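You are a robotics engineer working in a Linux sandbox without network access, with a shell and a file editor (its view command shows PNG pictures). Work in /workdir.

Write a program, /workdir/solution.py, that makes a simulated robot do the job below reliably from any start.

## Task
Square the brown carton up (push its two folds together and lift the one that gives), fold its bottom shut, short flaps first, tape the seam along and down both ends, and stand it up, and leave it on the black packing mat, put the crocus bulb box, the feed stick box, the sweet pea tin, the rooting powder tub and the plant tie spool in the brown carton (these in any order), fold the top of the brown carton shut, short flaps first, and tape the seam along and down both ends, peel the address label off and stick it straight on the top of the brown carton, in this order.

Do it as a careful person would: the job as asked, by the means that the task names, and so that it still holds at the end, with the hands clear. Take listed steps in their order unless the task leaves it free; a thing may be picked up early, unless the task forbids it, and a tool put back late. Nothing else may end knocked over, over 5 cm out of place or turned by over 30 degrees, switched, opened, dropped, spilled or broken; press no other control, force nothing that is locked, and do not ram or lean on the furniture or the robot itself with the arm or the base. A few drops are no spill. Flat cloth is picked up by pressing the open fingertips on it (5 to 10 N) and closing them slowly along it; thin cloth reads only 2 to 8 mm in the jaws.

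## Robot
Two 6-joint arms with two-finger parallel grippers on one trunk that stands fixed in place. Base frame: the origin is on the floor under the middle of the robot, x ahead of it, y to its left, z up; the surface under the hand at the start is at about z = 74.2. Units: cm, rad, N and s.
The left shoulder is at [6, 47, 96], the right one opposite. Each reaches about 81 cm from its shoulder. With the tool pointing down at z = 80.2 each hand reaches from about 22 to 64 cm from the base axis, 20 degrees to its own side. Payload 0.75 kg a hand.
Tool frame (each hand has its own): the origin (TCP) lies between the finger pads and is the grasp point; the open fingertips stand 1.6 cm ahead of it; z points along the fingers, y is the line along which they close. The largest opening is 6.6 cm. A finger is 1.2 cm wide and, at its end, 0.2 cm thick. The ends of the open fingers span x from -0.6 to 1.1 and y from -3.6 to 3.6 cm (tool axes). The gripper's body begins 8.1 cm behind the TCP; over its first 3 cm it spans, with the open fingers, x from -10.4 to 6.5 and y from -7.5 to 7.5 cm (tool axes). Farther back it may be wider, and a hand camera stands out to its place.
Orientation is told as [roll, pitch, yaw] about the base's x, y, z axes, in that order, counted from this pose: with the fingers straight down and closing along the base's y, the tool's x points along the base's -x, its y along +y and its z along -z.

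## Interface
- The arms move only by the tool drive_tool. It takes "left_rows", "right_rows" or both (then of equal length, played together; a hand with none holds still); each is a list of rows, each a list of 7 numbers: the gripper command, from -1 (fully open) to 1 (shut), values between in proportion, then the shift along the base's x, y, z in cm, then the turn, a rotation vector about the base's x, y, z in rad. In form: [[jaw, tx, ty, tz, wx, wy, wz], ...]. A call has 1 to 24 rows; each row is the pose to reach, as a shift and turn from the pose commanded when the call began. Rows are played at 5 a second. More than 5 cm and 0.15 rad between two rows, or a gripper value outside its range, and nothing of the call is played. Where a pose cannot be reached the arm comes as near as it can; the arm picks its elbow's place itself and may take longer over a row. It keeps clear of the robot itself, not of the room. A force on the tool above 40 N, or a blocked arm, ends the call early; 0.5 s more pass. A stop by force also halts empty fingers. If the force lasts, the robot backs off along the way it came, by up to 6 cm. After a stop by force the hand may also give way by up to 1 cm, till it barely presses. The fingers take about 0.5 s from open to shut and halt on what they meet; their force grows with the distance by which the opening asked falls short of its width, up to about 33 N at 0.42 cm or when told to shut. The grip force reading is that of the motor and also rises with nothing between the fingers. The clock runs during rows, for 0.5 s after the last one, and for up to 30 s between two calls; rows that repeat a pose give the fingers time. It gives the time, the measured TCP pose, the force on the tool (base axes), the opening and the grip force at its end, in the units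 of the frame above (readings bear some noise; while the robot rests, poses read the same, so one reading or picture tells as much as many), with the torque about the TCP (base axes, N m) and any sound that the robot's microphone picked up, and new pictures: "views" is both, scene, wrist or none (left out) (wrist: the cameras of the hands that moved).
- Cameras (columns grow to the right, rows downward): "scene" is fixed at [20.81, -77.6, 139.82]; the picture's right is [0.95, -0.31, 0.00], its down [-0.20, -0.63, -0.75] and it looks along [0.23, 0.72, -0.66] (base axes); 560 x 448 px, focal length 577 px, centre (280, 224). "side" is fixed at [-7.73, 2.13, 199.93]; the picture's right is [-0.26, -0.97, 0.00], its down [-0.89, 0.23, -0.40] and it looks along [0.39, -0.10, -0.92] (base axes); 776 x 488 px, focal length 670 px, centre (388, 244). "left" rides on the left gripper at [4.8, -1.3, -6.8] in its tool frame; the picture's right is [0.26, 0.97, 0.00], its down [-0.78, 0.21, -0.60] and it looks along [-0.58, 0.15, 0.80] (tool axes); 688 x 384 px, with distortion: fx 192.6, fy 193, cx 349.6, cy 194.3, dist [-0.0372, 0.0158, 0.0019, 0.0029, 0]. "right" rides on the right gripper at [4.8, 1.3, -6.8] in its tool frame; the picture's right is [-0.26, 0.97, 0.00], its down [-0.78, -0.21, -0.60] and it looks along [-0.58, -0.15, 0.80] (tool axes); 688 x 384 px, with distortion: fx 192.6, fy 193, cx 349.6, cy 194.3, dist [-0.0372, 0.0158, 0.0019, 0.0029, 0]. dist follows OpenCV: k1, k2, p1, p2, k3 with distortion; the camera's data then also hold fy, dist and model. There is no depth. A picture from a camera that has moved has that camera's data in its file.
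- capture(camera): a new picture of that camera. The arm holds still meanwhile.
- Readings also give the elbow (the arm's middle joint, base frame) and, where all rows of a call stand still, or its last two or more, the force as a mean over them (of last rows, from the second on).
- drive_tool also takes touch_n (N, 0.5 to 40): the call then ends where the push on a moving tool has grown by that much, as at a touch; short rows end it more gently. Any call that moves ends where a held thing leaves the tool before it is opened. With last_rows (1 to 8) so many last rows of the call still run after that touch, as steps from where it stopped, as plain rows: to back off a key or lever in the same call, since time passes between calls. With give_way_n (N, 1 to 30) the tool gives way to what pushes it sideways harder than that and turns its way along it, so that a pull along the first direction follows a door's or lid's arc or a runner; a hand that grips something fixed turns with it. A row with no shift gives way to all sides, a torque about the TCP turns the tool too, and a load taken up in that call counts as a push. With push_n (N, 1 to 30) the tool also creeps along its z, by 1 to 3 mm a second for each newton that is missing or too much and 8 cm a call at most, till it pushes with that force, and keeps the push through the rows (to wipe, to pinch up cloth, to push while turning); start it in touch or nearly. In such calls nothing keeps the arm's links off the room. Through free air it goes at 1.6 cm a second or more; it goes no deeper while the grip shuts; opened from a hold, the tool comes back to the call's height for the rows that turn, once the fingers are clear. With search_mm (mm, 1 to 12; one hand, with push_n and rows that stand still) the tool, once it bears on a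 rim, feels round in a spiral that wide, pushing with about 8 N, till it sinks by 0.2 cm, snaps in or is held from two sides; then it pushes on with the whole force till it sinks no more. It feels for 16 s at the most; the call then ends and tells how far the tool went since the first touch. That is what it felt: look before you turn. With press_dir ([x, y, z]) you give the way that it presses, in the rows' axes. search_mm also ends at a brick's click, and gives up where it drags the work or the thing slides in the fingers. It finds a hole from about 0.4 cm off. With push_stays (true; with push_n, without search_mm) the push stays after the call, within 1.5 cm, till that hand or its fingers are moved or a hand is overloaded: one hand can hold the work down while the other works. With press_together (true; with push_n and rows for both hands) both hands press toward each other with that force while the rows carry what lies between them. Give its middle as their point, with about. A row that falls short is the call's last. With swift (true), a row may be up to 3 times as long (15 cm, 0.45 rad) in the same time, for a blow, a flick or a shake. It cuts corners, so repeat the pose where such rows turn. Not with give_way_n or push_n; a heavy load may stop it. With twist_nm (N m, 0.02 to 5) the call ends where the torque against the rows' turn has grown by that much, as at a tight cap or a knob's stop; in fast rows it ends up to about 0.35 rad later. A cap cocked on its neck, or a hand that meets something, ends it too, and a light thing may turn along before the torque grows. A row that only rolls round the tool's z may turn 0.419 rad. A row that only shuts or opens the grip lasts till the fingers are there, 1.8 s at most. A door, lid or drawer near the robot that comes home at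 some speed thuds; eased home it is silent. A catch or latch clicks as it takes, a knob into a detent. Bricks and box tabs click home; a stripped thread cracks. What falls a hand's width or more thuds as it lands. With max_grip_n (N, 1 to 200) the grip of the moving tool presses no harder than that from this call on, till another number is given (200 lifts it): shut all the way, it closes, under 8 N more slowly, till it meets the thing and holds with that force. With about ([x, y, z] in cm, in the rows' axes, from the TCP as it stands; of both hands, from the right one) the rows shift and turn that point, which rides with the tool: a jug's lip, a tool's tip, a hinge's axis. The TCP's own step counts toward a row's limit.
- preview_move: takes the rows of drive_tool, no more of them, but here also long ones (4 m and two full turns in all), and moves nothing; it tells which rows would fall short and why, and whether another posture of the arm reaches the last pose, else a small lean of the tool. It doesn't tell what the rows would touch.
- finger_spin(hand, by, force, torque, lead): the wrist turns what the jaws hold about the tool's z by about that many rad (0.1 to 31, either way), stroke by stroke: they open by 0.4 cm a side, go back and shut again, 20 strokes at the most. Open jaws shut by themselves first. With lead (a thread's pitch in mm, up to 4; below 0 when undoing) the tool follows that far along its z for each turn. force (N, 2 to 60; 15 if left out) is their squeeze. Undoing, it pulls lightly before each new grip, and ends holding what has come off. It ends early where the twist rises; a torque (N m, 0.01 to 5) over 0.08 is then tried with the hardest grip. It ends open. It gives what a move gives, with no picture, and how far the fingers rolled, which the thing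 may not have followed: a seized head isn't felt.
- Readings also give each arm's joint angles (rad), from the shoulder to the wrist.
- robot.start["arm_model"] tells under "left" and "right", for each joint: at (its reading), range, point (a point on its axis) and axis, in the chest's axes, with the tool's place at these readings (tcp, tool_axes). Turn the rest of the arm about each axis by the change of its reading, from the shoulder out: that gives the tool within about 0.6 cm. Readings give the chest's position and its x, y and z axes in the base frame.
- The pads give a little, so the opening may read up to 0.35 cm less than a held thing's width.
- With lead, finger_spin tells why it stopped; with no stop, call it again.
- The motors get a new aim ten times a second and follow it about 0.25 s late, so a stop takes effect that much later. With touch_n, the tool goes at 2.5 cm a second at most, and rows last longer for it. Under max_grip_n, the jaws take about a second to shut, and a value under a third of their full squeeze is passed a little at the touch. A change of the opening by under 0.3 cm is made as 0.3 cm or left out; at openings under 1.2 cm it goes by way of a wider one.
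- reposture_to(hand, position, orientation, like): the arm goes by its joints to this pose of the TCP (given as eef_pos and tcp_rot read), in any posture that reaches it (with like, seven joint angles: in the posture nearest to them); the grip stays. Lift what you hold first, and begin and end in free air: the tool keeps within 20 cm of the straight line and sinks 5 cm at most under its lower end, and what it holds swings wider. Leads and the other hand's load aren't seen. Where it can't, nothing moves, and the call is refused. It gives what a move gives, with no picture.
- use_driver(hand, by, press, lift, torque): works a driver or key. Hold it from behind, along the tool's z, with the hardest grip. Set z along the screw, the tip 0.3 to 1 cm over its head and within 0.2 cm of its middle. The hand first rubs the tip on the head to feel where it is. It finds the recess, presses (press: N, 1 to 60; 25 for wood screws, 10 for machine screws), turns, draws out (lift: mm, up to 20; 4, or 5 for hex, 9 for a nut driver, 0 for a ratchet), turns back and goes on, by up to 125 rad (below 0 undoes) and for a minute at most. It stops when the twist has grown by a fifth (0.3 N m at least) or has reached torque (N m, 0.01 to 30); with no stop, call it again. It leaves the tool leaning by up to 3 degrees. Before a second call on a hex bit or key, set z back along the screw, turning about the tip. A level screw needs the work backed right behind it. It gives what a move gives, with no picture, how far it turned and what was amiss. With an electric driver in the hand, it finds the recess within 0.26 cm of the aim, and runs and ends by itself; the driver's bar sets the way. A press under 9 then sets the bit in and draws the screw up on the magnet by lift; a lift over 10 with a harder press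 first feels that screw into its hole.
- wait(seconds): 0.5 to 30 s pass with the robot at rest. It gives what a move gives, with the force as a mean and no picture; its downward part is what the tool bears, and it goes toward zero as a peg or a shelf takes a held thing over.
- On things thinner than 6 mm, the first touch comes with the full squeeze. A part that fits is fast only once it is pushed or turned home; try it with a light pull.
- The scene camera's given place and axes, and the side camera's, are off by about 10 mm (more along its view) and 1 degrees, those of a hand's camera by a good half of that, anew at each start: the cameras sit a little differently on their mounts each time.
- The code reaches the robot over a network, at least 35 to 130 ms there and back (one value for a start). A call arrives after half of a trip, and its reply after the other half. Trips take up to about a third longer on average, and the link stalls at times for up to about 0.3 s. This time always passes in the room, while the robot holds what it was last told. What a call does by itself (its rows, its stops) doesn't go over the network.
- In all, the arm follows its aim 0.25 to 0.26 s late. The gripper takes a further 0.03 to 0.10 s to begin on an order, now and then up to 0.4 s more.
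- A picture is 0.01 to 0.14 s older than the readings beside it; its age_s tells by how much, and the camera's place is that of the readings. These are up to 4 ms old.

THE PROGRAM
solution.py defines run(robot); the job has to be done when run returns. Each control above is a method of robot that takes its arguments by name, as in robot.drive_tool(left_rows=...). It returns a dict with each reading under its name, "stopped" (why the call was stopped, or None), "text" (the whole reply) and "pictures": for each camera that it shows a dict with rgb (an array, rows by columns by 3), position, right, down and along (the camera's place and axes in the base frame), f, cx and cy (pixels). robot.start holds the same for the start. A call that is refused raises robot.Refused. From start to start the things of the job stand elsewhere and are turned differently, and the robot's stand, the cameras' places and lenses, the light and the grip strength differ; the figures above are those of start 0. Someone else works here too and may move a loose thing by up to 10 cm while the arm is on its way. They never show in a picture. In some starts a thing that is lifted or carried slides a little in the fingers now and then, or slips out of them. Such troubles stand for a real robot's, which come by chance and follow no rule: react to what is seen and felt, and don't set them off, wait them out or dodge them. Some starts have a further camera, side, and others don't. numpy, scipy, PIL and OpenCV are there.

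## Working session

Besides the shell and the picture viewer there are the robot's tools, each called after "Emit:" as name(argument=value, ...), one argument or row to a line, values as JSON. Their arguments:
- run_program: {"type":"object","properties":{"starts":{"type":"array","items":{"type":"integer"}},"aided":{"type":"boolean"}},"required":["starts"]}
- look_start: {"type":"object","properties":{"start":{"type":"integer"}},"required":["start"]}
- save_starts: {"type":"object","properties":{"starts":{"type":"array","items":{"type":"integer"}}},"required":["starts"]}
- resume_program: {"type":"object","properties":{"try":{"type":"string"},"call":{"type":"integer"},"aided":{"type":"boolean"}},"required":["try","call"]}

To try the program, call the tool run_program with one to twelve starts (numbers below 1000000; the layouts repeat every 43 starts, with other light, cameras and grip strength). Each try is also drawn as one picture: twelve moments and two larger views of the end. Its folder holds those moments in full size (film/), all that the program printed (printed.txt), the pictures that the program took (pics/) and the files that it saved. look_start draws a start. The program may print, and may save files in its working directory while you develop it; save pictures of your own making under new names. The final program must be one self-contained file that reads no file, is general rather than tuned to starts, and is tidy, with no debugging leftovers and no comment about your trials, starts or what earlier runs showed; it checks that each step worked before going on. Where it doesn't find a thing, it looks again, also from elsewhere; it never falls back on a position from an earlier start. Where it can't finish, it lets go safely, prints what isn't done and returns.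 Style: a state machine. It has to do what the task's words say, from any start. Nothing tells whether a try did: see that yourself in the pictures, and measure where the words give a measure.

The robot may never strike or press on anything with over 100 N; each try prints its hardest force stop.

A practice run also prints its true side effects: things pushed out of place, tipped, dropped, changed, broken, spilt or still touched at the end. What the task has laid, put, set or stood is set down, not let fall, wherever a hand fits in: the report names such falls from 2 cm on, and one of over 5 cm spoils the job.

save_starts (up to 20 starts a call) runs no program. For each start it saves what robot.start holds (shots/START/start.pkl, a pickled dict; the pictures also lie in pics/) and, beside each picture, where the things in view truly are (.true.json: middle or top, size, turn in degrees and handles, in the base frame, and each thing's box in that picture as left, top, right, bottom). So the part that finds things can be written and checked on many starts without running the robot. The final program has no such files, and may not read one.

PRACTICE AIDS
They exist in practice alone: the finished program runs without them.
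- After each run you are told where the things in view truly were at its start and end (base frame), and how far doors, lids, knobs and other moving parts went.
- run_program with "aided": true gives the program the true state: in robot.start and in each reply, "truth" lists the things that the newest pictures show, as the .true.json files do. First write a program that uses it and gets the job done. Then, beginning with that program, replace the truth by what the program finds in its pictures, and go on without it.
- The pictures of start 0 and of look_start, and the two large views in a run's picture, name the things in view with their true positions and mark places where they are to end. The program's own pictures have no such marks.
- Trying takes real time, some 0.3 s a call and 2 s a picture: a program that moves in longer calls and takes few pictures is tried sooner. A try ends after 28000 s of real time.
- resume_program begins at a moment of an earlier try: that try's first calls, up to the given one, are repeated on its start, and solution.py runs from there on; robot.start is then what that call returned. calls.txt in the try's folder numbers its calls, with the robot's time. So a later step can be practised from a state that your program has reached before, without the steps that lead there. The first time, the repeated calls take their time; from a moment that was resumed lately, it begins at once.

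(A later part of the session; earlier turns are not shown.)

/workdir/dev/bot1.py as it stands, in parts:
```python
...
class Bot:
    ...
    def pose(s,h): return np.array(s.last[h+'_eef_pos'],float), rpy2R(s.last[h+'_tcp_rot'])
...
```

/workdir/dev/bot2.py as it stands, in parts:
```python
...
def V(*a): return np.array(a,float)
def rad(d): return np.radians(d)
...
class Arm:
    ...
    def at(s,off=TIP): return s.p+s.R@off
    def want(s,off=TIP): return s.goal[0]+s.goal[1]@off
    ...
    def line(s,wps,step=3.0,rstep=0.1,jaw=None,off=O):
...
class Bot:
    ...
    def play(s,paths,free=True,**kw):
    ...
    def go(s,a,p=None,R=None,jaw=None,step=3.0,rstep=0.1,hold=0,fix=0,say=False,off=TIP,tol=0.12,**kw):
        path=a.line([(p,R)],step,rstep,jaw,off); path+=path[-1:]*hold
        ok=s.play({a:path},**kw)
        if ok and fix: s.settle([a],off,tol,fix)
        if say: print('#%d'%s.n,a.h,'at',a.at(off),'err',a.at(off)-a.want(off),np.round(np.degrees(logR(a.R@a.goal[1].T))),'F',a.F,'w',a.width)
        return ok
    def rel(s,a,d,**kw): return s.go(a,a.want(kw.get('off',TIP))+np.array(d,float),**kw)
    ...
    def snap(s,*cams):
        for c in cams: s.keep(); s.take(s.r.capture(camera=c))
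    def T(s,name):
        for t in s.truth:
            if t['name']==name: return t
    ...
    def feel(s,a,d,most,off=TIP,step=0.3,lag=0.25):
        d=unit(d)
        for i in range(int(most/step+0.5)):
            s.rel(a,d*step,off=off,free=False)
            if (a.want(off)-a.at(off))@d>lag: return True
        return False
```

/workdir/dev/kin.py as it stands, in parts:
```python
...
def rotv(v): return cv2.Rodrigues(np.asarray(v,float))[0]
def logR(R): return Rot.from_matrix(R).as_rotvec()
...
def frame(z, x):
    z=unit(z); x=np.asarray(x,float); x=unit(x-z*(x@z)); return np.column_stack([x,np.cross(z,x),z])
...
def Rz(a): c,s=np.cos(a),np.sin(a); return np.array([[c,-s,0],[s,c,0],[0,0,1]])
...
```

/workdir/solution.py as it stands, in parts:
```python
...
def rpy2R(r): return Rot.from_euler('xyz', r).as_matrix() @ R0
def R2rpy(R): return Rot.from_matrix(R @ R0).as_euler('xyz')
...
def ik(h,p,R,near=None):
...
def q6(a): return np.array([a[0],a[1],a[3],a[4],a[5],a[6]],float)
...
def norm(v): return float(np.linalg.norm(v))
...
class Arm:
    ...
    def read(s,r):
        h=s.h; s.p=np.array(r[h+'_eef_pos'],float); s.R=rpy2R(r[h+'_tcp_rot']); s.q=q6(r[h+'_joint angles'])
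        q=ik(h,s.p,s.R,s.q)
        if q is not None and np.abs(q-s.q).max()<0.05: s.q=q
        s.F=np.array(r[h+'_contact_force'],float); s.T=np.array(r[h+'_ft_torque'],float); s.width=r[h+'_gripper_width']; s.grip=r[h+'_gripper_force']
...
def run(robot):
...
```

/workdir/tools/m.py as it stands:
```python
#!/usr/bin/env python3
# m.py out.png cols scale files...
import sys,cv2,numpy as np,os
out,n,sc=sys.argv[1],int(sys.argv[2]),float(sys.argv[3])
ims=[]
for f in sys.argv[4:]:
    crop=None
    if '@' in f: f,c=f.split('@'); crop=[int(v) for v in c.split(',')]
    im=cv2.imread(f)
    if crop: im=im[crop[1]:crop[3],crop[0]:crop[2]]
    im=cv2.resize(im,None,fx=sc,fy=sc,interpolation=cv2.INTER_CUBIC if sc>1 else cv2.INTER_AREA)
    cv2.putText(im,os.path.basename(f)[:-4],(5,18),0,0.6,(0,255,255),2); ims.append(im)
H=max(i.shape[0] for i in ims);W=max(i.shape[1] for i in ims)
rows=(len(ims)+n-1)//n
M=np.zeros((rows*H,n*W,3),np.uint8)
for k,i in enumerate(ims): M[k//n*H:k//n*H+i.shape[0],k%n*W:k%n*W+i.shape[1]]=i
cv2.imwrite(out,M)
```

View /workdir/runs/030_start21/film.png

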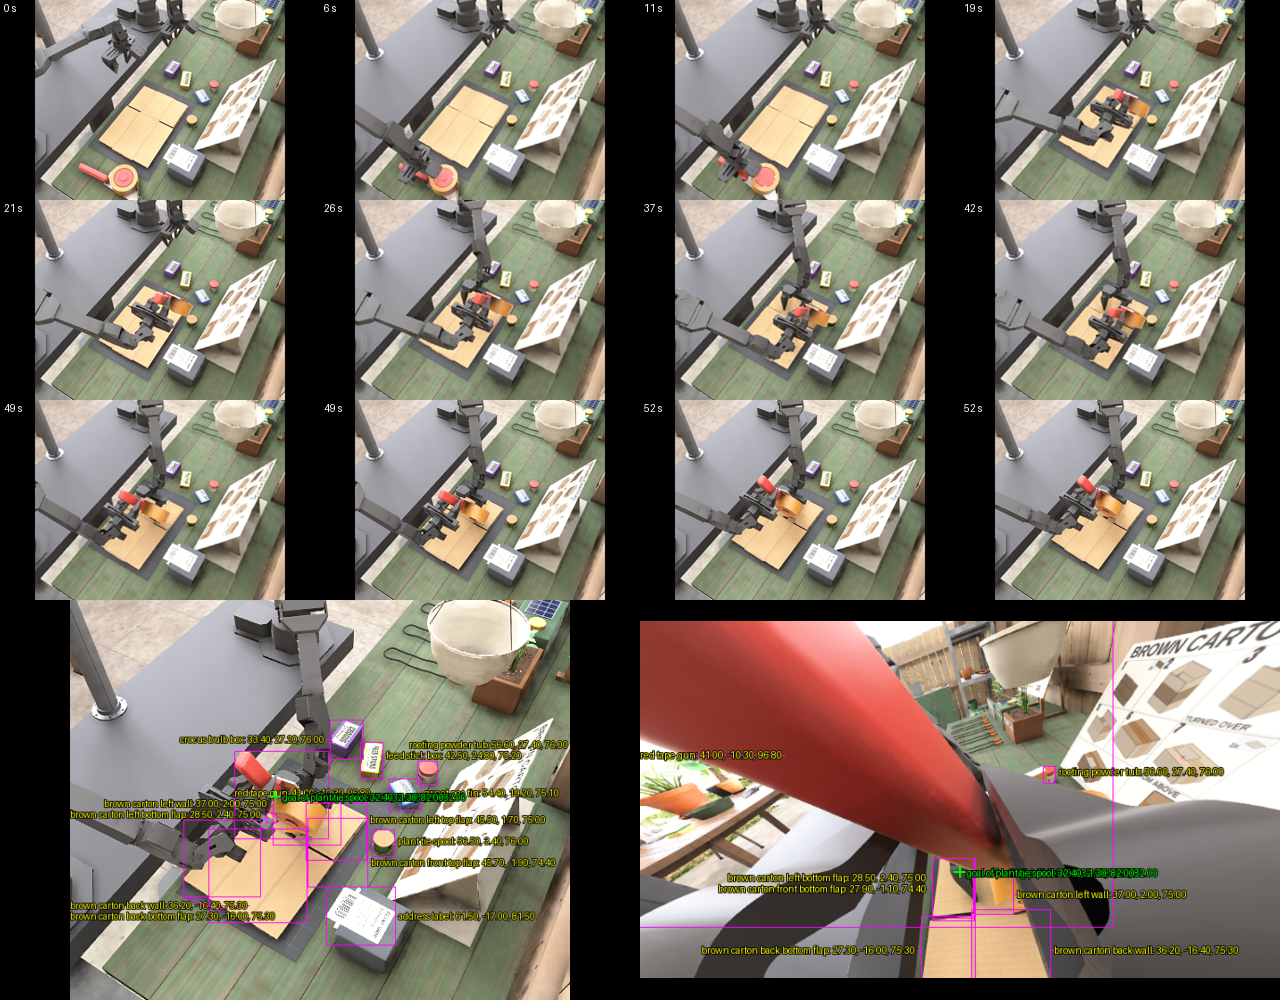

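```bash
cd /workdir; P=runs/030_start21/pics; python3 tools/m.py tmp/a.png 2 1.0 $P/008_right.png $P/010_right.png $P/018_right.png $P/043_left.png $P/053_left.png $P/058_left.png; cat dev/kin.py dev/cam.py
```

```text
import numpy as np, cv2
from scipy.spatial.transform import Rotation as Rot
R0 = np.diag([-1.0, 1.0, -1.0])
def rpy2R(r): return Rot.from_euler('xyz', r).as_matrix() @ R0
def R2rpy(R): return Rot.from_matrix(R @ R0).as_euler('xyz')
def rotv(v): return cv2.Rodrigues(np.asarray(v,float))[0]
def logR(R): return Rot.from_matrix(R).as_rotvec()
def unit(v):
    v=np.asarray(v,float); return v/np.linalg.norm(v)
def frame(z, x):
    z=unit(z); x=np.asarray(x,float); x=unit(x-z*(x@z)); return np.column_stack([x,np.cross(z,x),z])
def Rx(a): c,s=np.cos(a),np.sin(a); return np.array([[1,0,0],[0,c,-s],[0,s,c]])
def Ry(a): c,s=np.cos(a),np.sin(a); return np.array([[c,0,s],[0,1,0],[-s,0,c]])
def Rz(a): c,s=np.cos(a),np.sin(a); return np.array([[c,-s,0],[s,c,0],[0,0,1]])
SG={'left':-1.0,'right':1.0}
SH={'left':np.array([6,47,96.]),'right':np.array([6,-47,96.])}
UP=np.array([5.955,0,30.]); FORE=30.0; HAND=19.98
LIM=np.array([[-3.054,3.054],[-1.815,1.2217],[0.035,3.1067],[-3.054,3.054],[-1.8326,2.199],[-3.054,3.054]])
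def fk(h,q,full=False):
    s=SG[h]
    A=Rz(s*q[0]); B=A@Ry(q[1]); e=SH[h]+B@UP
    C=B@Ry(q[2]); w=e+C[:,2]*FORE
    D=C@Rz(s*q[3]); E=D@Ry(q[4]); F=E@Rz(s*q[5])
    p=w+F[:,2]*HAND
    if full:
        ax=np.array([[0,0,s],A[:,1],A[:,1],s*C[:,2],D[:,1],s*F[:,2]]); pt=np.array([SH[h],SH[h],e,w,w,w])
        return p,F,ax,pt
    return p,F
def jac(h,q):
    p,F,ax,pt=fk(h,q,True)
    return np.vstack([np.cross(ax,p-pt).T,ax.T])
def ik(h,p,R,near=None):
    s=SG[h]; w=p-R[:,2]*HAND-SH[h]
    q0=np.arctan2(w[1],w[0]); r=np.hypot(w[0],w[1]); d=np.hypot(r,w[2]); L=np.linalg.norm(UP); off=np.arctan2(UP[0],UP[2])
    c=(d*d-L*L-FORE**2)/(2*L*FORE)
    if abs(c)>1: return None
    b=np.arccos(c); a=np.arctan2(r,w[2])-np.arctan2(FORE*np.sin(b),L+FORE*np.cos(b))
    q1=a-off; q2=b+off
    M=(Rz(q0)@Ry(q1+q2)).T@R
    q4=np.arccos(np.clip(M[2,2],-1,1)); q3=np.arctan2(M[1,2],M[0,2]); q5=np.arctan2(M[2,1],-M[2,0])
    wrap=lambda x:(x+np.pi)%(2*np.pi)-np.pi
    S=[np.array([s*q0,q1,q2,s*q3,q4,s*q5]),np.array([s*q0,q1,q2,s*wrap(q3+np.pi),-q4,s*wrap(q5+np.pi)])]
    if near is None: return S[0]
    for q in S:
        for i in (3,5): q[i]=near[i]+wrap(q[i]-near[i])
    return min(S,key=lambda q:np.abs(q-near).sum())
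def margin(q): return -9 if q is None else min((q-LIM[:,0]).min(),(LIM[:,1]-q).min())
def q6(a): return np.array([a[0],a[1],a[3],a[4],a[5],a[6]],float)
class Cam:
    def __init__(s,pic):
        s.rgb=pic.get('rgb'); s.p=np.array(pic['position'],float)
        U,_,V=np.linalg.svd(np.column_stack([pic['right'],pic['down'],pic['along']])); s.R=U@V
        s.f=np.array([pic['f'],pic.get('fy',pic['f'])],float); s.c=np.array([pic['cx'],pic['cy']],float)
        s.dist=np.array(pic.get('dist',np.zeros(5)),float)
    def project(s,P):
        Q=(np.asarray(P,float)-s.p)@s.R; z=np.maximum(Q[...,2],1e-3); x,y=Q[...,0]/z,Q[...,1]/z
        k1,k2,p1,p2,k3=s.dist; r=np.minimum(x*x+y*y,9); g=1+r*(k1+r*(k2+r*k3))
        return np.stack([x*g+2*p1*x*y+p2*(r+2*x*x),y*g+p1*(r+2*y*y)+2*p2*x*y],-1)*s.f+s.c-0.5
    def ray(s,uv):
        uv=np.asarray(uv,float); K=np.array([[s.f[0],0,s.c[0]-.5],[0,s.f[1],s.c[1]-.5],[0,0,1]])
        n=cv2.undistortPointsIter(uv.reshape(-1,1,2),K,s.dist,None,None,(3,40,1e-6)).reshape(-1,2)
        d=np.c_[n,np.ones(len(n))]@s.R.T
        return (d/np.linalg.norm(d,axis=1,keepdims=True)).reshape(uv.shape[:-1]+(3,))
    def on_plane(s,uv,z):
        d=s.ray(uv); return s.p+d*((z-s.p[2])/d[...,2:3])
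```

View /workdir/tmp/a.png

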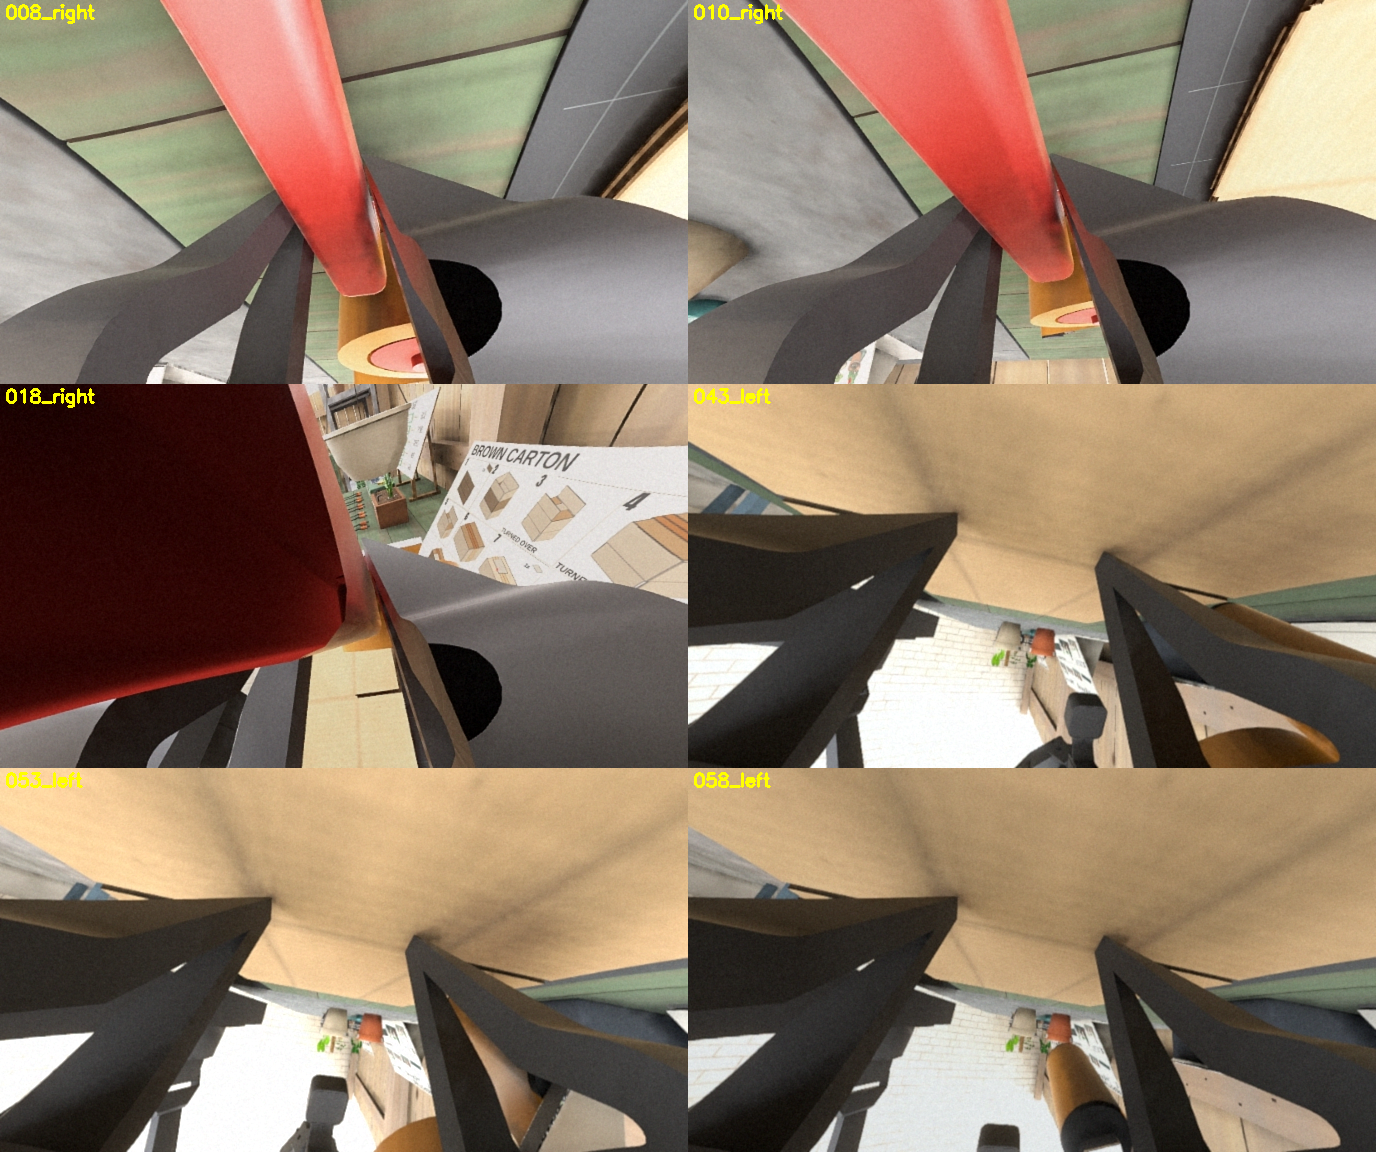

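```bash
cd /workdir; ls runs; ls tmp; ls runs/00[1-4]*/pics/*.png | wc -l; for r in runs/00[1-4]*; do echo $r; ls $r/pics/*.png | xargs -n1 basename | tr '\n' ' '; echo; done
```

```text
003_start0
004_start0
005_start0
006_start0
007_start0
008_start0
009_start0
010_start0
011_start21
012_start21
013_start21
014_start21
015_start21
016_start21
017_start21
018_start21
019_start21
020_start21
021_start21
022_start21
023_start21
024_start21
025_start21
026_start21
027_start21
028_start21
029_start21
030_start21
a.png
b.png
m1.png
m2.png
t.py
23
runs/003_start0
000_left.png 000_right.png 000_scene.png 000_side.png 002_right.png 002_scene.png 003_right.png 004_right.png 007_right.png 009_right.png 011_right.png 014_right.png 016_side.png 
runs/004_start0
000_left.png 000_right.png 000_scene.png 000_side.png 002_right.png 003_right.png 005_right.png 006_right.png 009_side.png 010_scene.png 
```

```bash
cd /workdir; P=runs/003_start0/pics; Q=runs/004_start0/pics; python3 tools/m.py tmp/a.png 2 1.0 $P/002_right.png $P/003_right.png $P/004_right.png $P/007_right.png $Q/002_right.png $Q/003_right.png $Q/005_right.png $Q/006_right.png
```

```text
(no output)
```

View /workdir/tmp/a.png

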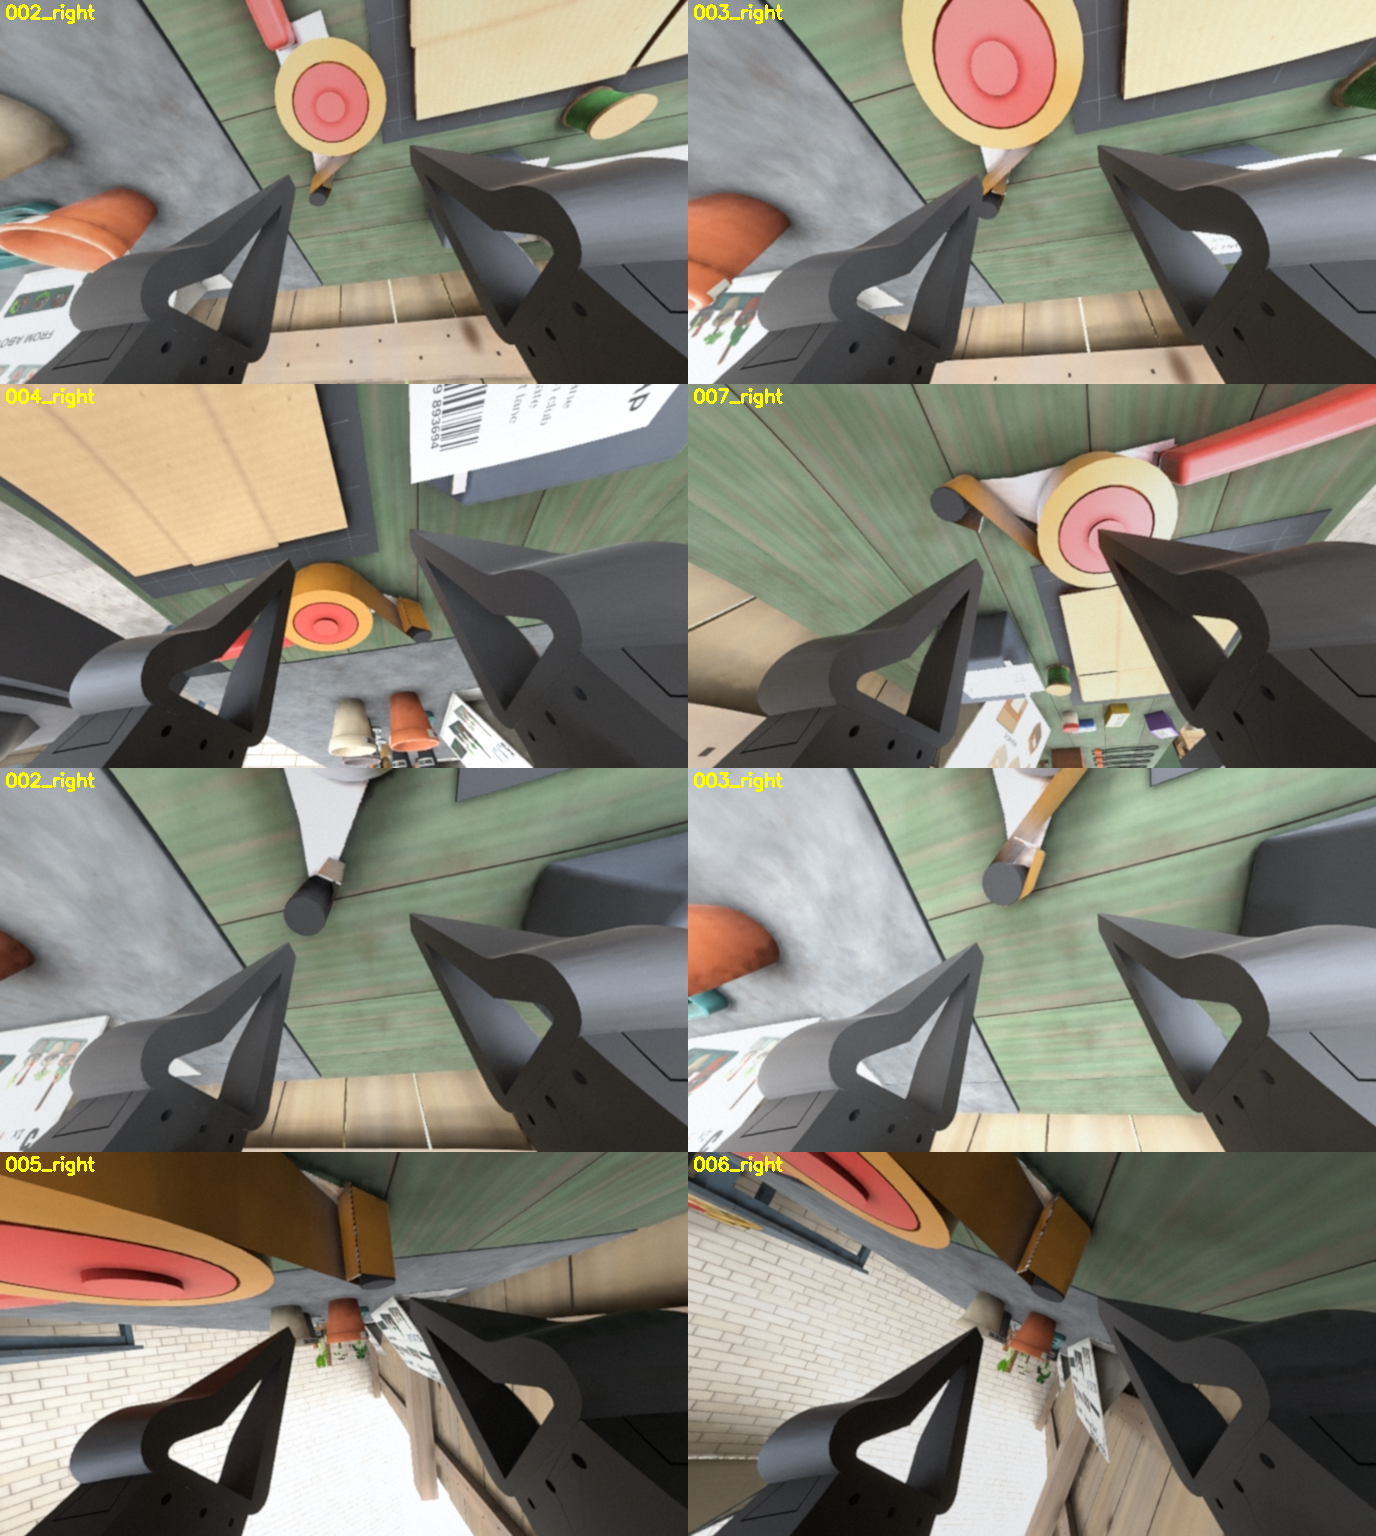

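```bash
cd /workdir; cat > dev/gun.py <<'EOF'
def gunR(th,travel=-X):
    gx=-np.sin(rad(th))*travel-np.cos(rad(th))*Z; gy=np.sin(rad(th))*Z-np.cos(rad(th))*travel
    return np.column_stack([gx,gy,np.cross(gx,gy)])
G2T=np.diag([-1.0,1.0,-1.0])
def gstate(b):
    t=b.T('red tape gun'); return t and (t['centre'],t['yaw'],t['tilt'],t['handles'])
def takegun(b,gxg=-18.6):
    R=b.R; t=b.T('red tape gun')
    Rg=Rz(rad(t['yaw'])); roller=V(*t['centre'][:2],76.9)+Rg@V(14.15,-5.05,0)
    g=roller+Rg@V(gxg,3.36,-0.9)
    b.go(R,g+12*Z,Rg@G2T,jaw=-0.3,off=O); b.go(R,g+3*Z,off=O,fix=1); b.go(R,g,off=O,step=1,fix=1,say=1)
    b.go(R,jaw=1,hold=3,free=False,say=1)
    off=R.R.T@(roller-R.p); foot=off+V(0,0,2.9); b.mem['off']=off; b.mem['gun']=(roller,Rg)
    R1=gunR(50); w=logR(R1@Rg.T); path=[]
    for s in np.linspace(0,0.75,16)[1:]:
        Rk=rotv(w*s)@Rg; low=1.2*np.sqrt(1-Rk[2,2]**2)
        path.append((V(*roller[:2],74.0+low+0.15),Rk@G2T))
    for k in range(3):
        b.play({R:R.line(path[5*k:5*k+5],off=foot)}); b.snap('scene'); print(R.at(foot),R.F,R.T,R.width,gstate(b))
    b.go(R,V(*roller[:2],82),R1@G2T,off=foot,say=1); b.snap('scene'); print(gstate(b))
    return off
EOF
cat > dev/e15.py <<'EOF'
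def main(b):
    L,R=b.L,b.R
    b.snap('side')
    off=takegun(b); b.snap('right')
    b.go(R,V(48,-30,95),off=off); b.go(R,V(46,-12,90),off=off); b.go(R,V(46,-12,80),gunR(45)@G2T,off=off,fix=1,say=1); b.snap('right','scene','side'); print(gstate(b))
    RL=frame([0,-np.sin(rad(45)),-np.cos(rad(45))],-Y)
    b.go(L,V(44,-1,80),RL,jaw=-1); b.feel(L,-Z,6,step=0.5); b.rel(L,-0.8*Z,free=False,say=1); b.snap('left')
EOF
./mk dev/gun.py dev/e15.py
```

```text
(no output)
```

Emit:
run_program(
  starts=[21],
  aided=true,
)

```text
start 21: the program ran to its end; ended at 0 s after 1 calls; force stops 0; side effects: none; picture: runs/031_start21/film.png
truly, at the start (base frame, cm): brown carton middle [38.5, 0.5, 74.4], turned -90.0 degrees; black packing mat top [38.5, -7.0, 74.2], turned 90.0 degrees; crocus bulb box middle [33.4, 27.2, 76.0], turned -89.0 degrees; brown carton inside top [34.0, 0.5, 82.0], turned -90.0 degrees; feed stick box middle [42.5, 24.8, 75.2], turned -70.0 degrees; sweet pea tin middle [54.4, 19.2, 75.1], turned -37.0 degrees; rooting powder tub middle [56.6, 27.4, 76.0], turned -85.0 degrees; plant tie spool middle [56.5, 3.4, 76.0], turned 29.0 degrees; address label middle [61.5, -17.0, 81.5], turned -90.0 degrees; hanging planter middle [57.0, 41.0, 121.1], turned 90.0 degrees; brown carton front bottom flap middle [29.6, 0.5, 74.4], turned to 0.0 degrees (shut 90.0, open 0.0); brown carton back bottom flap middle [29.6, -14.5, 75.3], turned to 0.0 degrees (shut 90.0, open 0.0); brown carton left wall middle [38.5, 4.0, 75.0], turned to 2.0 degrees (shut 90.0, open 0.0); brown carton left bottom flap middle [30.0, 4.0, 75.0], turned to 0.0 degrees (shut 90.0, open 0.0); brown carton back wall middle [38.5, -14.5, 75.3],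 turned to 178.0 degrees (shut 90.0, open 0.0); brown carton left top flap middle [47.0, 4.0, 75.0], turned to 0.0 degrees (shut 90.0, open 0.0)
truly, at the end (base frame, cm): brown carton middle [38.5, 0.5, 74.4], turned -90.0 degrees; black packing mat top [38.5, -7.0, 74.2], turned 90.0 degrees; crocus bulb box middle [33.4, 27.2, 76.0], turned -89.0 degrees; brown carton inside top [34.0, 0.5, 82.0], turned -90.0 degrees; feed stick box middle [42.5, 24.8, 75.2], turned -70.0 degrees; sweet pea tin middle [54.4, 19.2, 75.1], turned -37.0 degrees; rooting powder tub middle [56.6, 27.4, 76.0], turned -85.0 degrees; plant tie spool middle [56.5, 3.4, 76.0], turned 29.0 degrees; address label middle [61.5, -17.0, 81.5], turned -90.0 degrees; hanging planter middle [57.0, 41.0, 121.1], turned 90.0 degrees; brown carton front bottom flap middle [29.6, 0.5, 74.4], turned to 0.0 degrees (shut 90.0, open 0.0); brown carton back bottom flap middle [29.6, -14.5, 75.3], turned to 0.0 degrees (shut 90.0, open 0.0); brown carton left wall middle [38.5, 4.0, 75.0], turned to 2.0 degrees (shut 90.0, open 0.0); brown carton left bottom flap middle [30.0, 4.0, 75.0], turned to 0.0 degrees (shut 90.0, open 0.0); brown carton back wall middle [38.5, -14.5, 75.3], turned to 178.0 degrees (shut 90.0, open 0.0); brown carton left top flap middle [47.0, 4.0, 75.0], turned to 0.0 degrees (shut 90.0, open 0.0)
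truly, parts that move: brown carton front bottom flap turns from 90 (shut) to 0 (open) degrees: 0 at the start, 0 to 0 on the way, 0 at the end; brown carton back bottom flap turns from 90 (shut) to 0 (open) degrees: 0 at the start, 0 to 0 on the way, 0 at the end; brown carton left wall turns from 90 (shut) to 0 (open) degrees: 2 at the start, 2 to 2 on the way, 2 at the end; brown carton left bottom flap turns from 90 (shut) to 0 (open) degrees: 0 at the start, 0 to 0 on the way, 0 at the end; brown carton back wall turns from 90 (shut) to 0 (open) degrees: 178 at the start, 178 to 178 on the way, 178 at the end; brown carton left top flap turns from 90 (shut) to 0 (open) degrees: 0 at the start, 0 to 0 on the way, 0 at the end
Traceback (most recent call last):
  File "solution.py", line 215, in run
    try: main(b)
         ~~~~^^^
  File "solution.py", line 203, in main
    off=takegun(b); b.snap('right')
  File "solution.py", line 187, in takegun
    Rg=Rz(rad(t['yaw'])); roller=V(*t['centre'][:2],76.9)+Rg@V(14.15,-5.05,0)
              ~^^^^^^^
TypeError: 'NoneType' object is not subscriptable
```

```bash
cd /workdir; sed -i "s/    b.snap('side')\n    off/XX/" dev/e15.py; sed -i "0,/b.snap('side')/s//b.snap('scene')/" dev/e15.py; ./mk dev/gun.py dev/e15.py
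```

```text
(no output)
```

Emit:
run_program(
  starts=[21],
  aided=true,
)

```text
start 21: the program ran to its end; ended at 0 s after 1 calls; force stops 0; side effects: none; picture: runs/032_start21/film.png
truly, at the start (base frame, cm): brown carton middle [38.5, 0.5, 74.4], turned -90.0 degrees; black packing mat top [38.5, -7.0, 74.2], turned 90.0 degrees; crocus bulb box middle [33.4, 27.2, 76.0], turned -89.0 degrees; brown carton inside top [34.0, 0.5, 82.0], turned -90.0 degrees; feed stick box middle [42.5, 24.8, 75.2], turned -70.0 degrees; sweet pea tin middle [54.4, 19.2, 75.1], turned -37.0 degrees; rooting powder tub middle [56.6, 27.4, 76.0], turned -85.0 degrees; plant tie spool middle [56.5, 3.4, 76.0], turned 29.0 degrees; address label middle [61.5, -17.0, 81.5], turned -90.0 degrees; hanging planter middle [57.0, 41.0, 121.1], turned 90.0 degrees; brown carton front bottom flap middle [29.6, 0.5, 74.4], turned to 0.0 degrees (shut 90.0, open 0.0); brown carton back bottom flap middle [29.6, -14.5, 75.3], turned to 0.0 degrees (shut 90.0, open 0.0); brown carton left wall middle [38.5, 4.0, 75.0], turned to 2.0 degrees (shut 90.0, open 0.0); brown carton left bottom flap middle [30.0, 4.0, 75.0], turned to 0.0 degrees (shut 90.0, open 0.0); brown carton back wall middle [38.5, -14.5, 75.3], turned to 178.0 degrees (shut 90.0, open 0.0); brown carton left top flap middle [47.0, 4.0, 75.0], turned to 0.0 degrees (shut 90.0, open 0.0)
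truly, at the end (base frame, cm): brown carton middle [38.5, 0.5, 74.4], turned -90.0 degrees; black packing mat top [38.5, -7.0, 74.2], turned 90.0 degrees; crocus bulb box middle [33.4, 27.2, 76.0], turned -89.0 degrees; brown carton inside top [34.0, 0.5, 82.0], turned -90.0 degrees; feed stick box middle [42.5, 24.8, 75.2], turned -70.0 degrees; sweet pea tin middle [54.4, 19.2, 75.1], turned -37.0 degrees; rooting powder tub middle [56.6, 27.4, 76.0], turned -85.0 degrees; plant tie spool middle [56.5, 3.4, 76.0], turned 29.0 degrees; address label middle [61.5, -17.0, 81.5], turned -90.0 degrees; hanging planter middle [57.0, 41.0, 121.1], turned 90.0 degrees; brown carton front bottom flap middle [29.6, 0.5, 74.4], turned to 0.0 degrees (shut 90.0, open 0.0); brown carton back bottom flap middle [29.6, -14.5, 75.3], turned to 0.0 degrees (shut 90.0, open 0.0); brown carton left wall middle [38.5, 4.0, 75.0], turned to 2.0 degrees (shut 90.0, open 0.0); brown carton left bottom flap middle [30.0, 4.0, 75.0], turned to 0.0 degrees (shut 90.0, open 0.0); brown carton back wall middle [38.5, -14.5, 75.3], turned to 178.0 degrees (shut 90.0, open 0.0); brown carton left top flap middle [47.0, 4.0, 75.0], turned to 0.0 degrees (shut 90.0, open 0.0)
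truly, parts that move: brown carton front bottom flap turns from 90 (shut) to 0 (open) degrees: 0 at the start, 0 to 0 on the way, 0 at the end; brown carton back bottom flap turns from 90 (shut) to 0 (open) degrees: 0 at the start, 0 to 0 on the way, 0 at the end; brown carton left wall turns from 90 (shut) to 0 (open) degrees: 2 at the start, 2 to 2 on the way, 2 at the end; brown carton left bottom flap turns from 90 (shut) to 0 (open) degrees: 0 at the start, 0 to 0 on the way, 0 at the end; brown carton back wall turns from 90 (shut) to 0 (open) degrees: 178 at the start, 178 to 178 on the way, 178 at the end; brown carton left top flap turns from 90 (shut) to 0 (open) degrees: 0 at the start, 0 to 0 on the way, 0 at the end
Traceback (most recent call last):
  File "solution.py", line 215, in run
    try: main(b)
         ~~~~^^^
  File "solution.py", line 203, in main
    off=takegun(b); b.snap('right')
  File "solution.py", line 187, in takegun
    Rg=Rz(rad(t['yaw'])); roller=V(*t['centre'][:2],76.9)+Rg@V(14.15,-5.05,0)
              ~^^^^^^^
TypeError: 'NoneType' object is not subscriptable
```

```bash
cd /workdir; cat > tools/dry.py <<'EOF'
import sys,pickle,os,importlib.util,numpy as np,json,glob,base64
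os.chdir('/workdir/tmp')
spec=importlib.util.spec_from_file_location('sol','/workdir/solution.py'); S=importlib.util.module_from_spec(spec); spec.loader.exec_module(S)
st=int(sys.argv[1]) if len(sys.argv)>1 else 21
start=pickle.load(open('/workdir/shots/%d/start.pkl'%st,'rb'))
truth={}
for f in glob.glob('/workdir/shots/%d/pics/*.true.json'%st):
    d=json.load(open(f)); d=d if isinstance(d,list) else d.get('things',d)
    for t in d: truth[t['name']]=t
class Rob:
    class Refused(Exception): pass
    def __init__(s):
        s.start=dict(start); s.start['truth']=list(truth.values()); s.r={k:v for k,v in s.start.items() if k!='pictures'}; s.r['stopped']=None; s.t=0
        s.pose={h:(np.array(start[h+'_eef_pos']),S.rpy2R(start[h+'_tcp_rot'])) for h in S.HANDS}; s.q={h:S.q6(start[h+'_joint angles']) for h in S.HANDS}
        if getattr(S,'RESUME',None):
            n,arms,mem=pickle.loads(base64.b64decode(S.RESUME))
            for h in arms: s.pose[h]=arms[h]['aim']; s.q[h]=arms[h]['q']
    def drive_tool(s,**kw):
        for h in S.HANDS:
            rows=kw.get(h+'_rows')
            if not rows: continue
            p0,R0=s.pose[h]; a=np.zeros(7); k=3 if kw.get('swift') else 1
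            for r in rows:
                r=np.array(r); assert np.linalg.norm(r[1:4]-a[1:4])<=5*k and np.linalg.norm(S.logR(S.rotv(r[4:])@S.rotv(a[4:]).T))<=0.15*k,('row too long',h,r,a); a=r
                p,R=p0+r[1:4],S.rotv(r[4:])@R0; s.q[h]=S.ik(h,p,R,s.q[h])
            s.pose[h]=(p,R); s.r[h+'_eef_pos']=p; s.r[h+'_tcp_rot']=S.R2rpy(R); q=s.q[h]; s.r[h+'_joint angles']=[q[0],q[1],0,*q[2:]]; n=len(rows)
        s.t+=0.2*n+0.6; s.r['clock']=s.t
        return dict(s.r)
    def capture(s,camera): 
        r=dict(s.r); r['pictures']={camera:start['pictures'].get(camera,start['pictures']['scene'])}; return r
    def wait(s,seconds): s.t+=seconds; return dict(s.r)
r=Rob()
import io,contextlib
buf=io.StringIO()
with contextlib.redirect_stdout(buf): S.run(r)
o=buf.getvalue(); print(o[o.index('Traceback'):] if 'Traceback' in o else o[-900:] if 'Error' in o or 'Unreach' in o or len(sys.argv)>2 else 'ok','t=%.0f'%r.t)
EOF
python3 - <<'EOF'
import re
s=open('/workdir/dev/gun.py').read()
s=s.replace("R=b.R; t=b.T('red tape gun')\n","R=b.R; t=b.T('red tape gun') or dict(centre=[42.9,-35.8],yaw=5)\n")
open('/workdir/dev/gun.py','w').write(s)
EOF
./mk dev/gun.py dev/e15.py; python3 tools/dry.py 21
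```

```text
ok t=36
```

Emit:
run_program(
  starts=[21],
  aided=true,
)

```text
start 21: the program ran to its end; ended at 37 s after 35 calls; force stops 0; side effects: sw carton left is still touched; sw carton left top is still touched; sw gun is still touched; picture: runs/033_start21/film.png
truly, at the start (base frame, cm): brown carton middle [38.5, 0.5, 74.4], turned -90.0 degrees; black packing mat top [38.5, -7.0, 74.2], turned 90.0 degrees; crocus bulb box middle [33.4, 27.2, 76.0], turned -89.0 degrees; brown carton inside top [34.0, 0.5, 82.0], turned -90.0 degrees; feed stick box middle [42.5, 24.8, 75.2], turned -70.0 degrees; sweet pea tin middle [54.4, 19.2, 75.1], turned -37.0 degrees; rooting powder tub middle [56.6, 27.4, 76.0], turned -85.0 degrees; plant tie spool middle [56.5, 3.4, 76.0], turned 29.0 degrees; address label middle [61.5, -17.0, 81.5], turned -90.0 degrees; hanging planter middle [57.0, 41.0, 121.1], turned 90.0 degrees; brown carton front bottom flap middle [29.6, 0.5, 74.4], turned to 0.0 degrees (shut 90.0, open 0.0); brown carton back bottom flap middle [29.6, -14.5, 75.3], turned to 0.0 degrees (shut 90.0, open 0.0); brown carton left wall middle [38.5, 4.0, 75.0], turned to 2.0 degrees (shut 90.0, open 0.0); brown carton left bottom flap middle [30.0, 4.0, 75.0], turned to 0.0 degrees (shut 90.0, open 0.0); brown carton back wall middle [38.5, -14.5, 75.3], turned to 178.0 degrees (shut 90.0, open 0.0); brown carton left top flap middle [47.0, 4.0, 75.0], turned to 0.0 degrees (shut 90.0, open 0.0)
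truly, at the end (base frame, cm): black packing mat top [38.5, -7.0, 74.2], turned 90.0 degrees; crocus bulb box middle [33.4, 27.2, 76.0], turned -89.0 degrees; brown carton inside top [34.4, 0.1, 82.0], turned -90.0 degrees; feed stick box middle [42.5, 24.8, 75.2], turned -70.0 degrees; sweet pea tin middle [54.4, 19.2, 75.1], turned -37.0 degrees; rooting powder tub middle [56.6, 27.4, 76.0], turned -85.0 degrees; plant tie spool middle [56.5, 3.4, 76.0], turned 29.0 degrees; address label middle [61.5, -17.0, 81.5], turned -90.0 degrees; brown carton front top flap middle [47.7, 0.1, 74.4], turned to 0.0 degrees (shut 90.0, open 0.0); brown carton left top flap middle [47.4, 3.6, 75.0], turned to 0.3 degrees (shut 90.0, open 0.0); brown carton left wall middle [38.9, 3.6, 75.0], turned to 2.0 degrees (shut 90.0, open 0.0); red tape gun middle [38.9, -11.8, 93.2], turned -2.0 degrees; brown carton front bottom flap middle [30.0, 0.1, 74.4], turned to 0.0 degrees (shut 90.0, open 0.0); brown carton left bottom flap middle [30.4, 3.6, 75.0], turned to 0.0 degrees (shut 90.0, open 0.0); brown carton back top flap middle [47.7, -14.9, 75.3], turned to 0.0 degrees (shut 90.0, open 0.0); brown carton back wall middle [38.9, -14.9, 75.3], turned to 178.0 degrees (shut 90.0, open 0.0)
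truly, parts that move: brown carton front bottom flap turns from 90 (shut) to 0 (open) degrees: 0 at the start, 0 to 0 on the way, 0 at the end; brown carton back bottom flap turns from 90 (shut) to 0 (open) degrees: 0 at the start, 0 to 0 on the way, 0 at the end; brown carton left wall turns from 90 (shut) to 0 (open) degrees: 2 at the start, 2 to 2 on the way, 2 at the end; brown carton left bottom flap turns from 90 (shut) to 0 (open) degrees: 0 at the start, 0 to 0 on the way, 0 at the end; brown carton back wall turns from 90 (shut) to 0 (open) degrees: 178 at the start, 178 to 178 on the way, 178 at the end; brown carton left top flap turns from 90 (shut) to 0 (open) degrees: 0 at the start, 0 to 0.4 on the way, 0.3 at the end; brown carton back top flap turns from 90 (shut) to 0 (open) degrees: 0 at the start, 0 to 0 on the way, 0 at the end; brown carton right wall turns from 90 (shut) to 0 (open) degrees: 2 at the start, 2 to 2 on the way, 2 at the end
#5 right at [ 38.64 -37.93  76.02] err [ 0.03 -0.06  0.02] [0. 0. 0.] F [0.5 0.9 2.9] w 4.29
#6 right at [ 38.59 -37.94  74.38] err [-0.02 -0.07 -0.02] [-0. -0. -0.] F [-1.5 -2.4  4.5] w 2.17
[ 57.1  -39.78  73.98] [-4.9  0.3  0.5] [-0.21 -0.17  0.04] 2.17 ([43.8, -35.7, 80.6], -4.0, 20, [[34.4, -36.7, 81.5]])
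[ 57.29 -39.87  74.63] [-6.6  2.   1.3] [-0.21 -0.3   0.09] 2.17 ([45.6, -36.9, 84.2], -9.0, 43, [[36.3, -36.8, 86.3]])
[ 57.34 -39.68  75.15] [-6.   1.   2.5] [-0.21 -0.39  0.02] 2.17 ([47.5, -39.1, 86.8], -9.0, 65, [[38.7, -38.6, 90.4]])
#13 right at [ 56.77 -39.6   80.89] err [-0.67  0.   -1.11] [-1.  2.  0.] F [-0.6  1.9 -7.7] w 2.17
([49.1, -42.1, 93.6], -3.0, 86, [[41.3, -41.9, 99.0]])
#19 right at [ 46.15 -12.1   79.93] err [ 0.15 -0.1  -0.07] [ 0.  0. -0.] F [-3.1 -2.4 -5.8] w 2.17
([38.9, -11.9, 93.0], -2.0, 87, [[31.2, -11.8, 98.7]])
#34 left at [44.6  -1.54 75.59] err [ 0.6  -0.54  1.39] [-2. -1.  1.] F [-4.3  3.1 10. ] w 6.59
```

```bash
cd /workdir; cat > dev/e16.py <<'EOF'
def main(b):
    L,R=b.L,b.R; off=b.mem['off']
    def st(tag): print('#%d'%b.n,tag,R.at(off),R.at(off)-R.want(off),'F',R.F,'T',R.T,R.width)
    b.go(R,V(46,-12,77.6),off=off,fix=1); st('a')
    for i in range(6):
        b.rel(R,-0.4*Z,off=off,free=False); st('dn')
    b.snap('left')
    for i in range(8):
        b.rel(R,-1.5*X,off=off,free=False,step=0.5); st('drag')
    b.snap('left','scene','side'); print(sorted(t['name'] for t in b.truth if 'carton' not in t['name'])); print(gstate(b))
    for i in range(3):
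        b.rel(R,1.5*Z,off=off,free=False,step=0.5); st('up')
    b.snap('left','scene','side'); print(gstate(b))
EOF
./mk -r 033 35 dev/gun.py dev/e16.py; python3 tools/dry.py 21
```

```text
ok t=20
```

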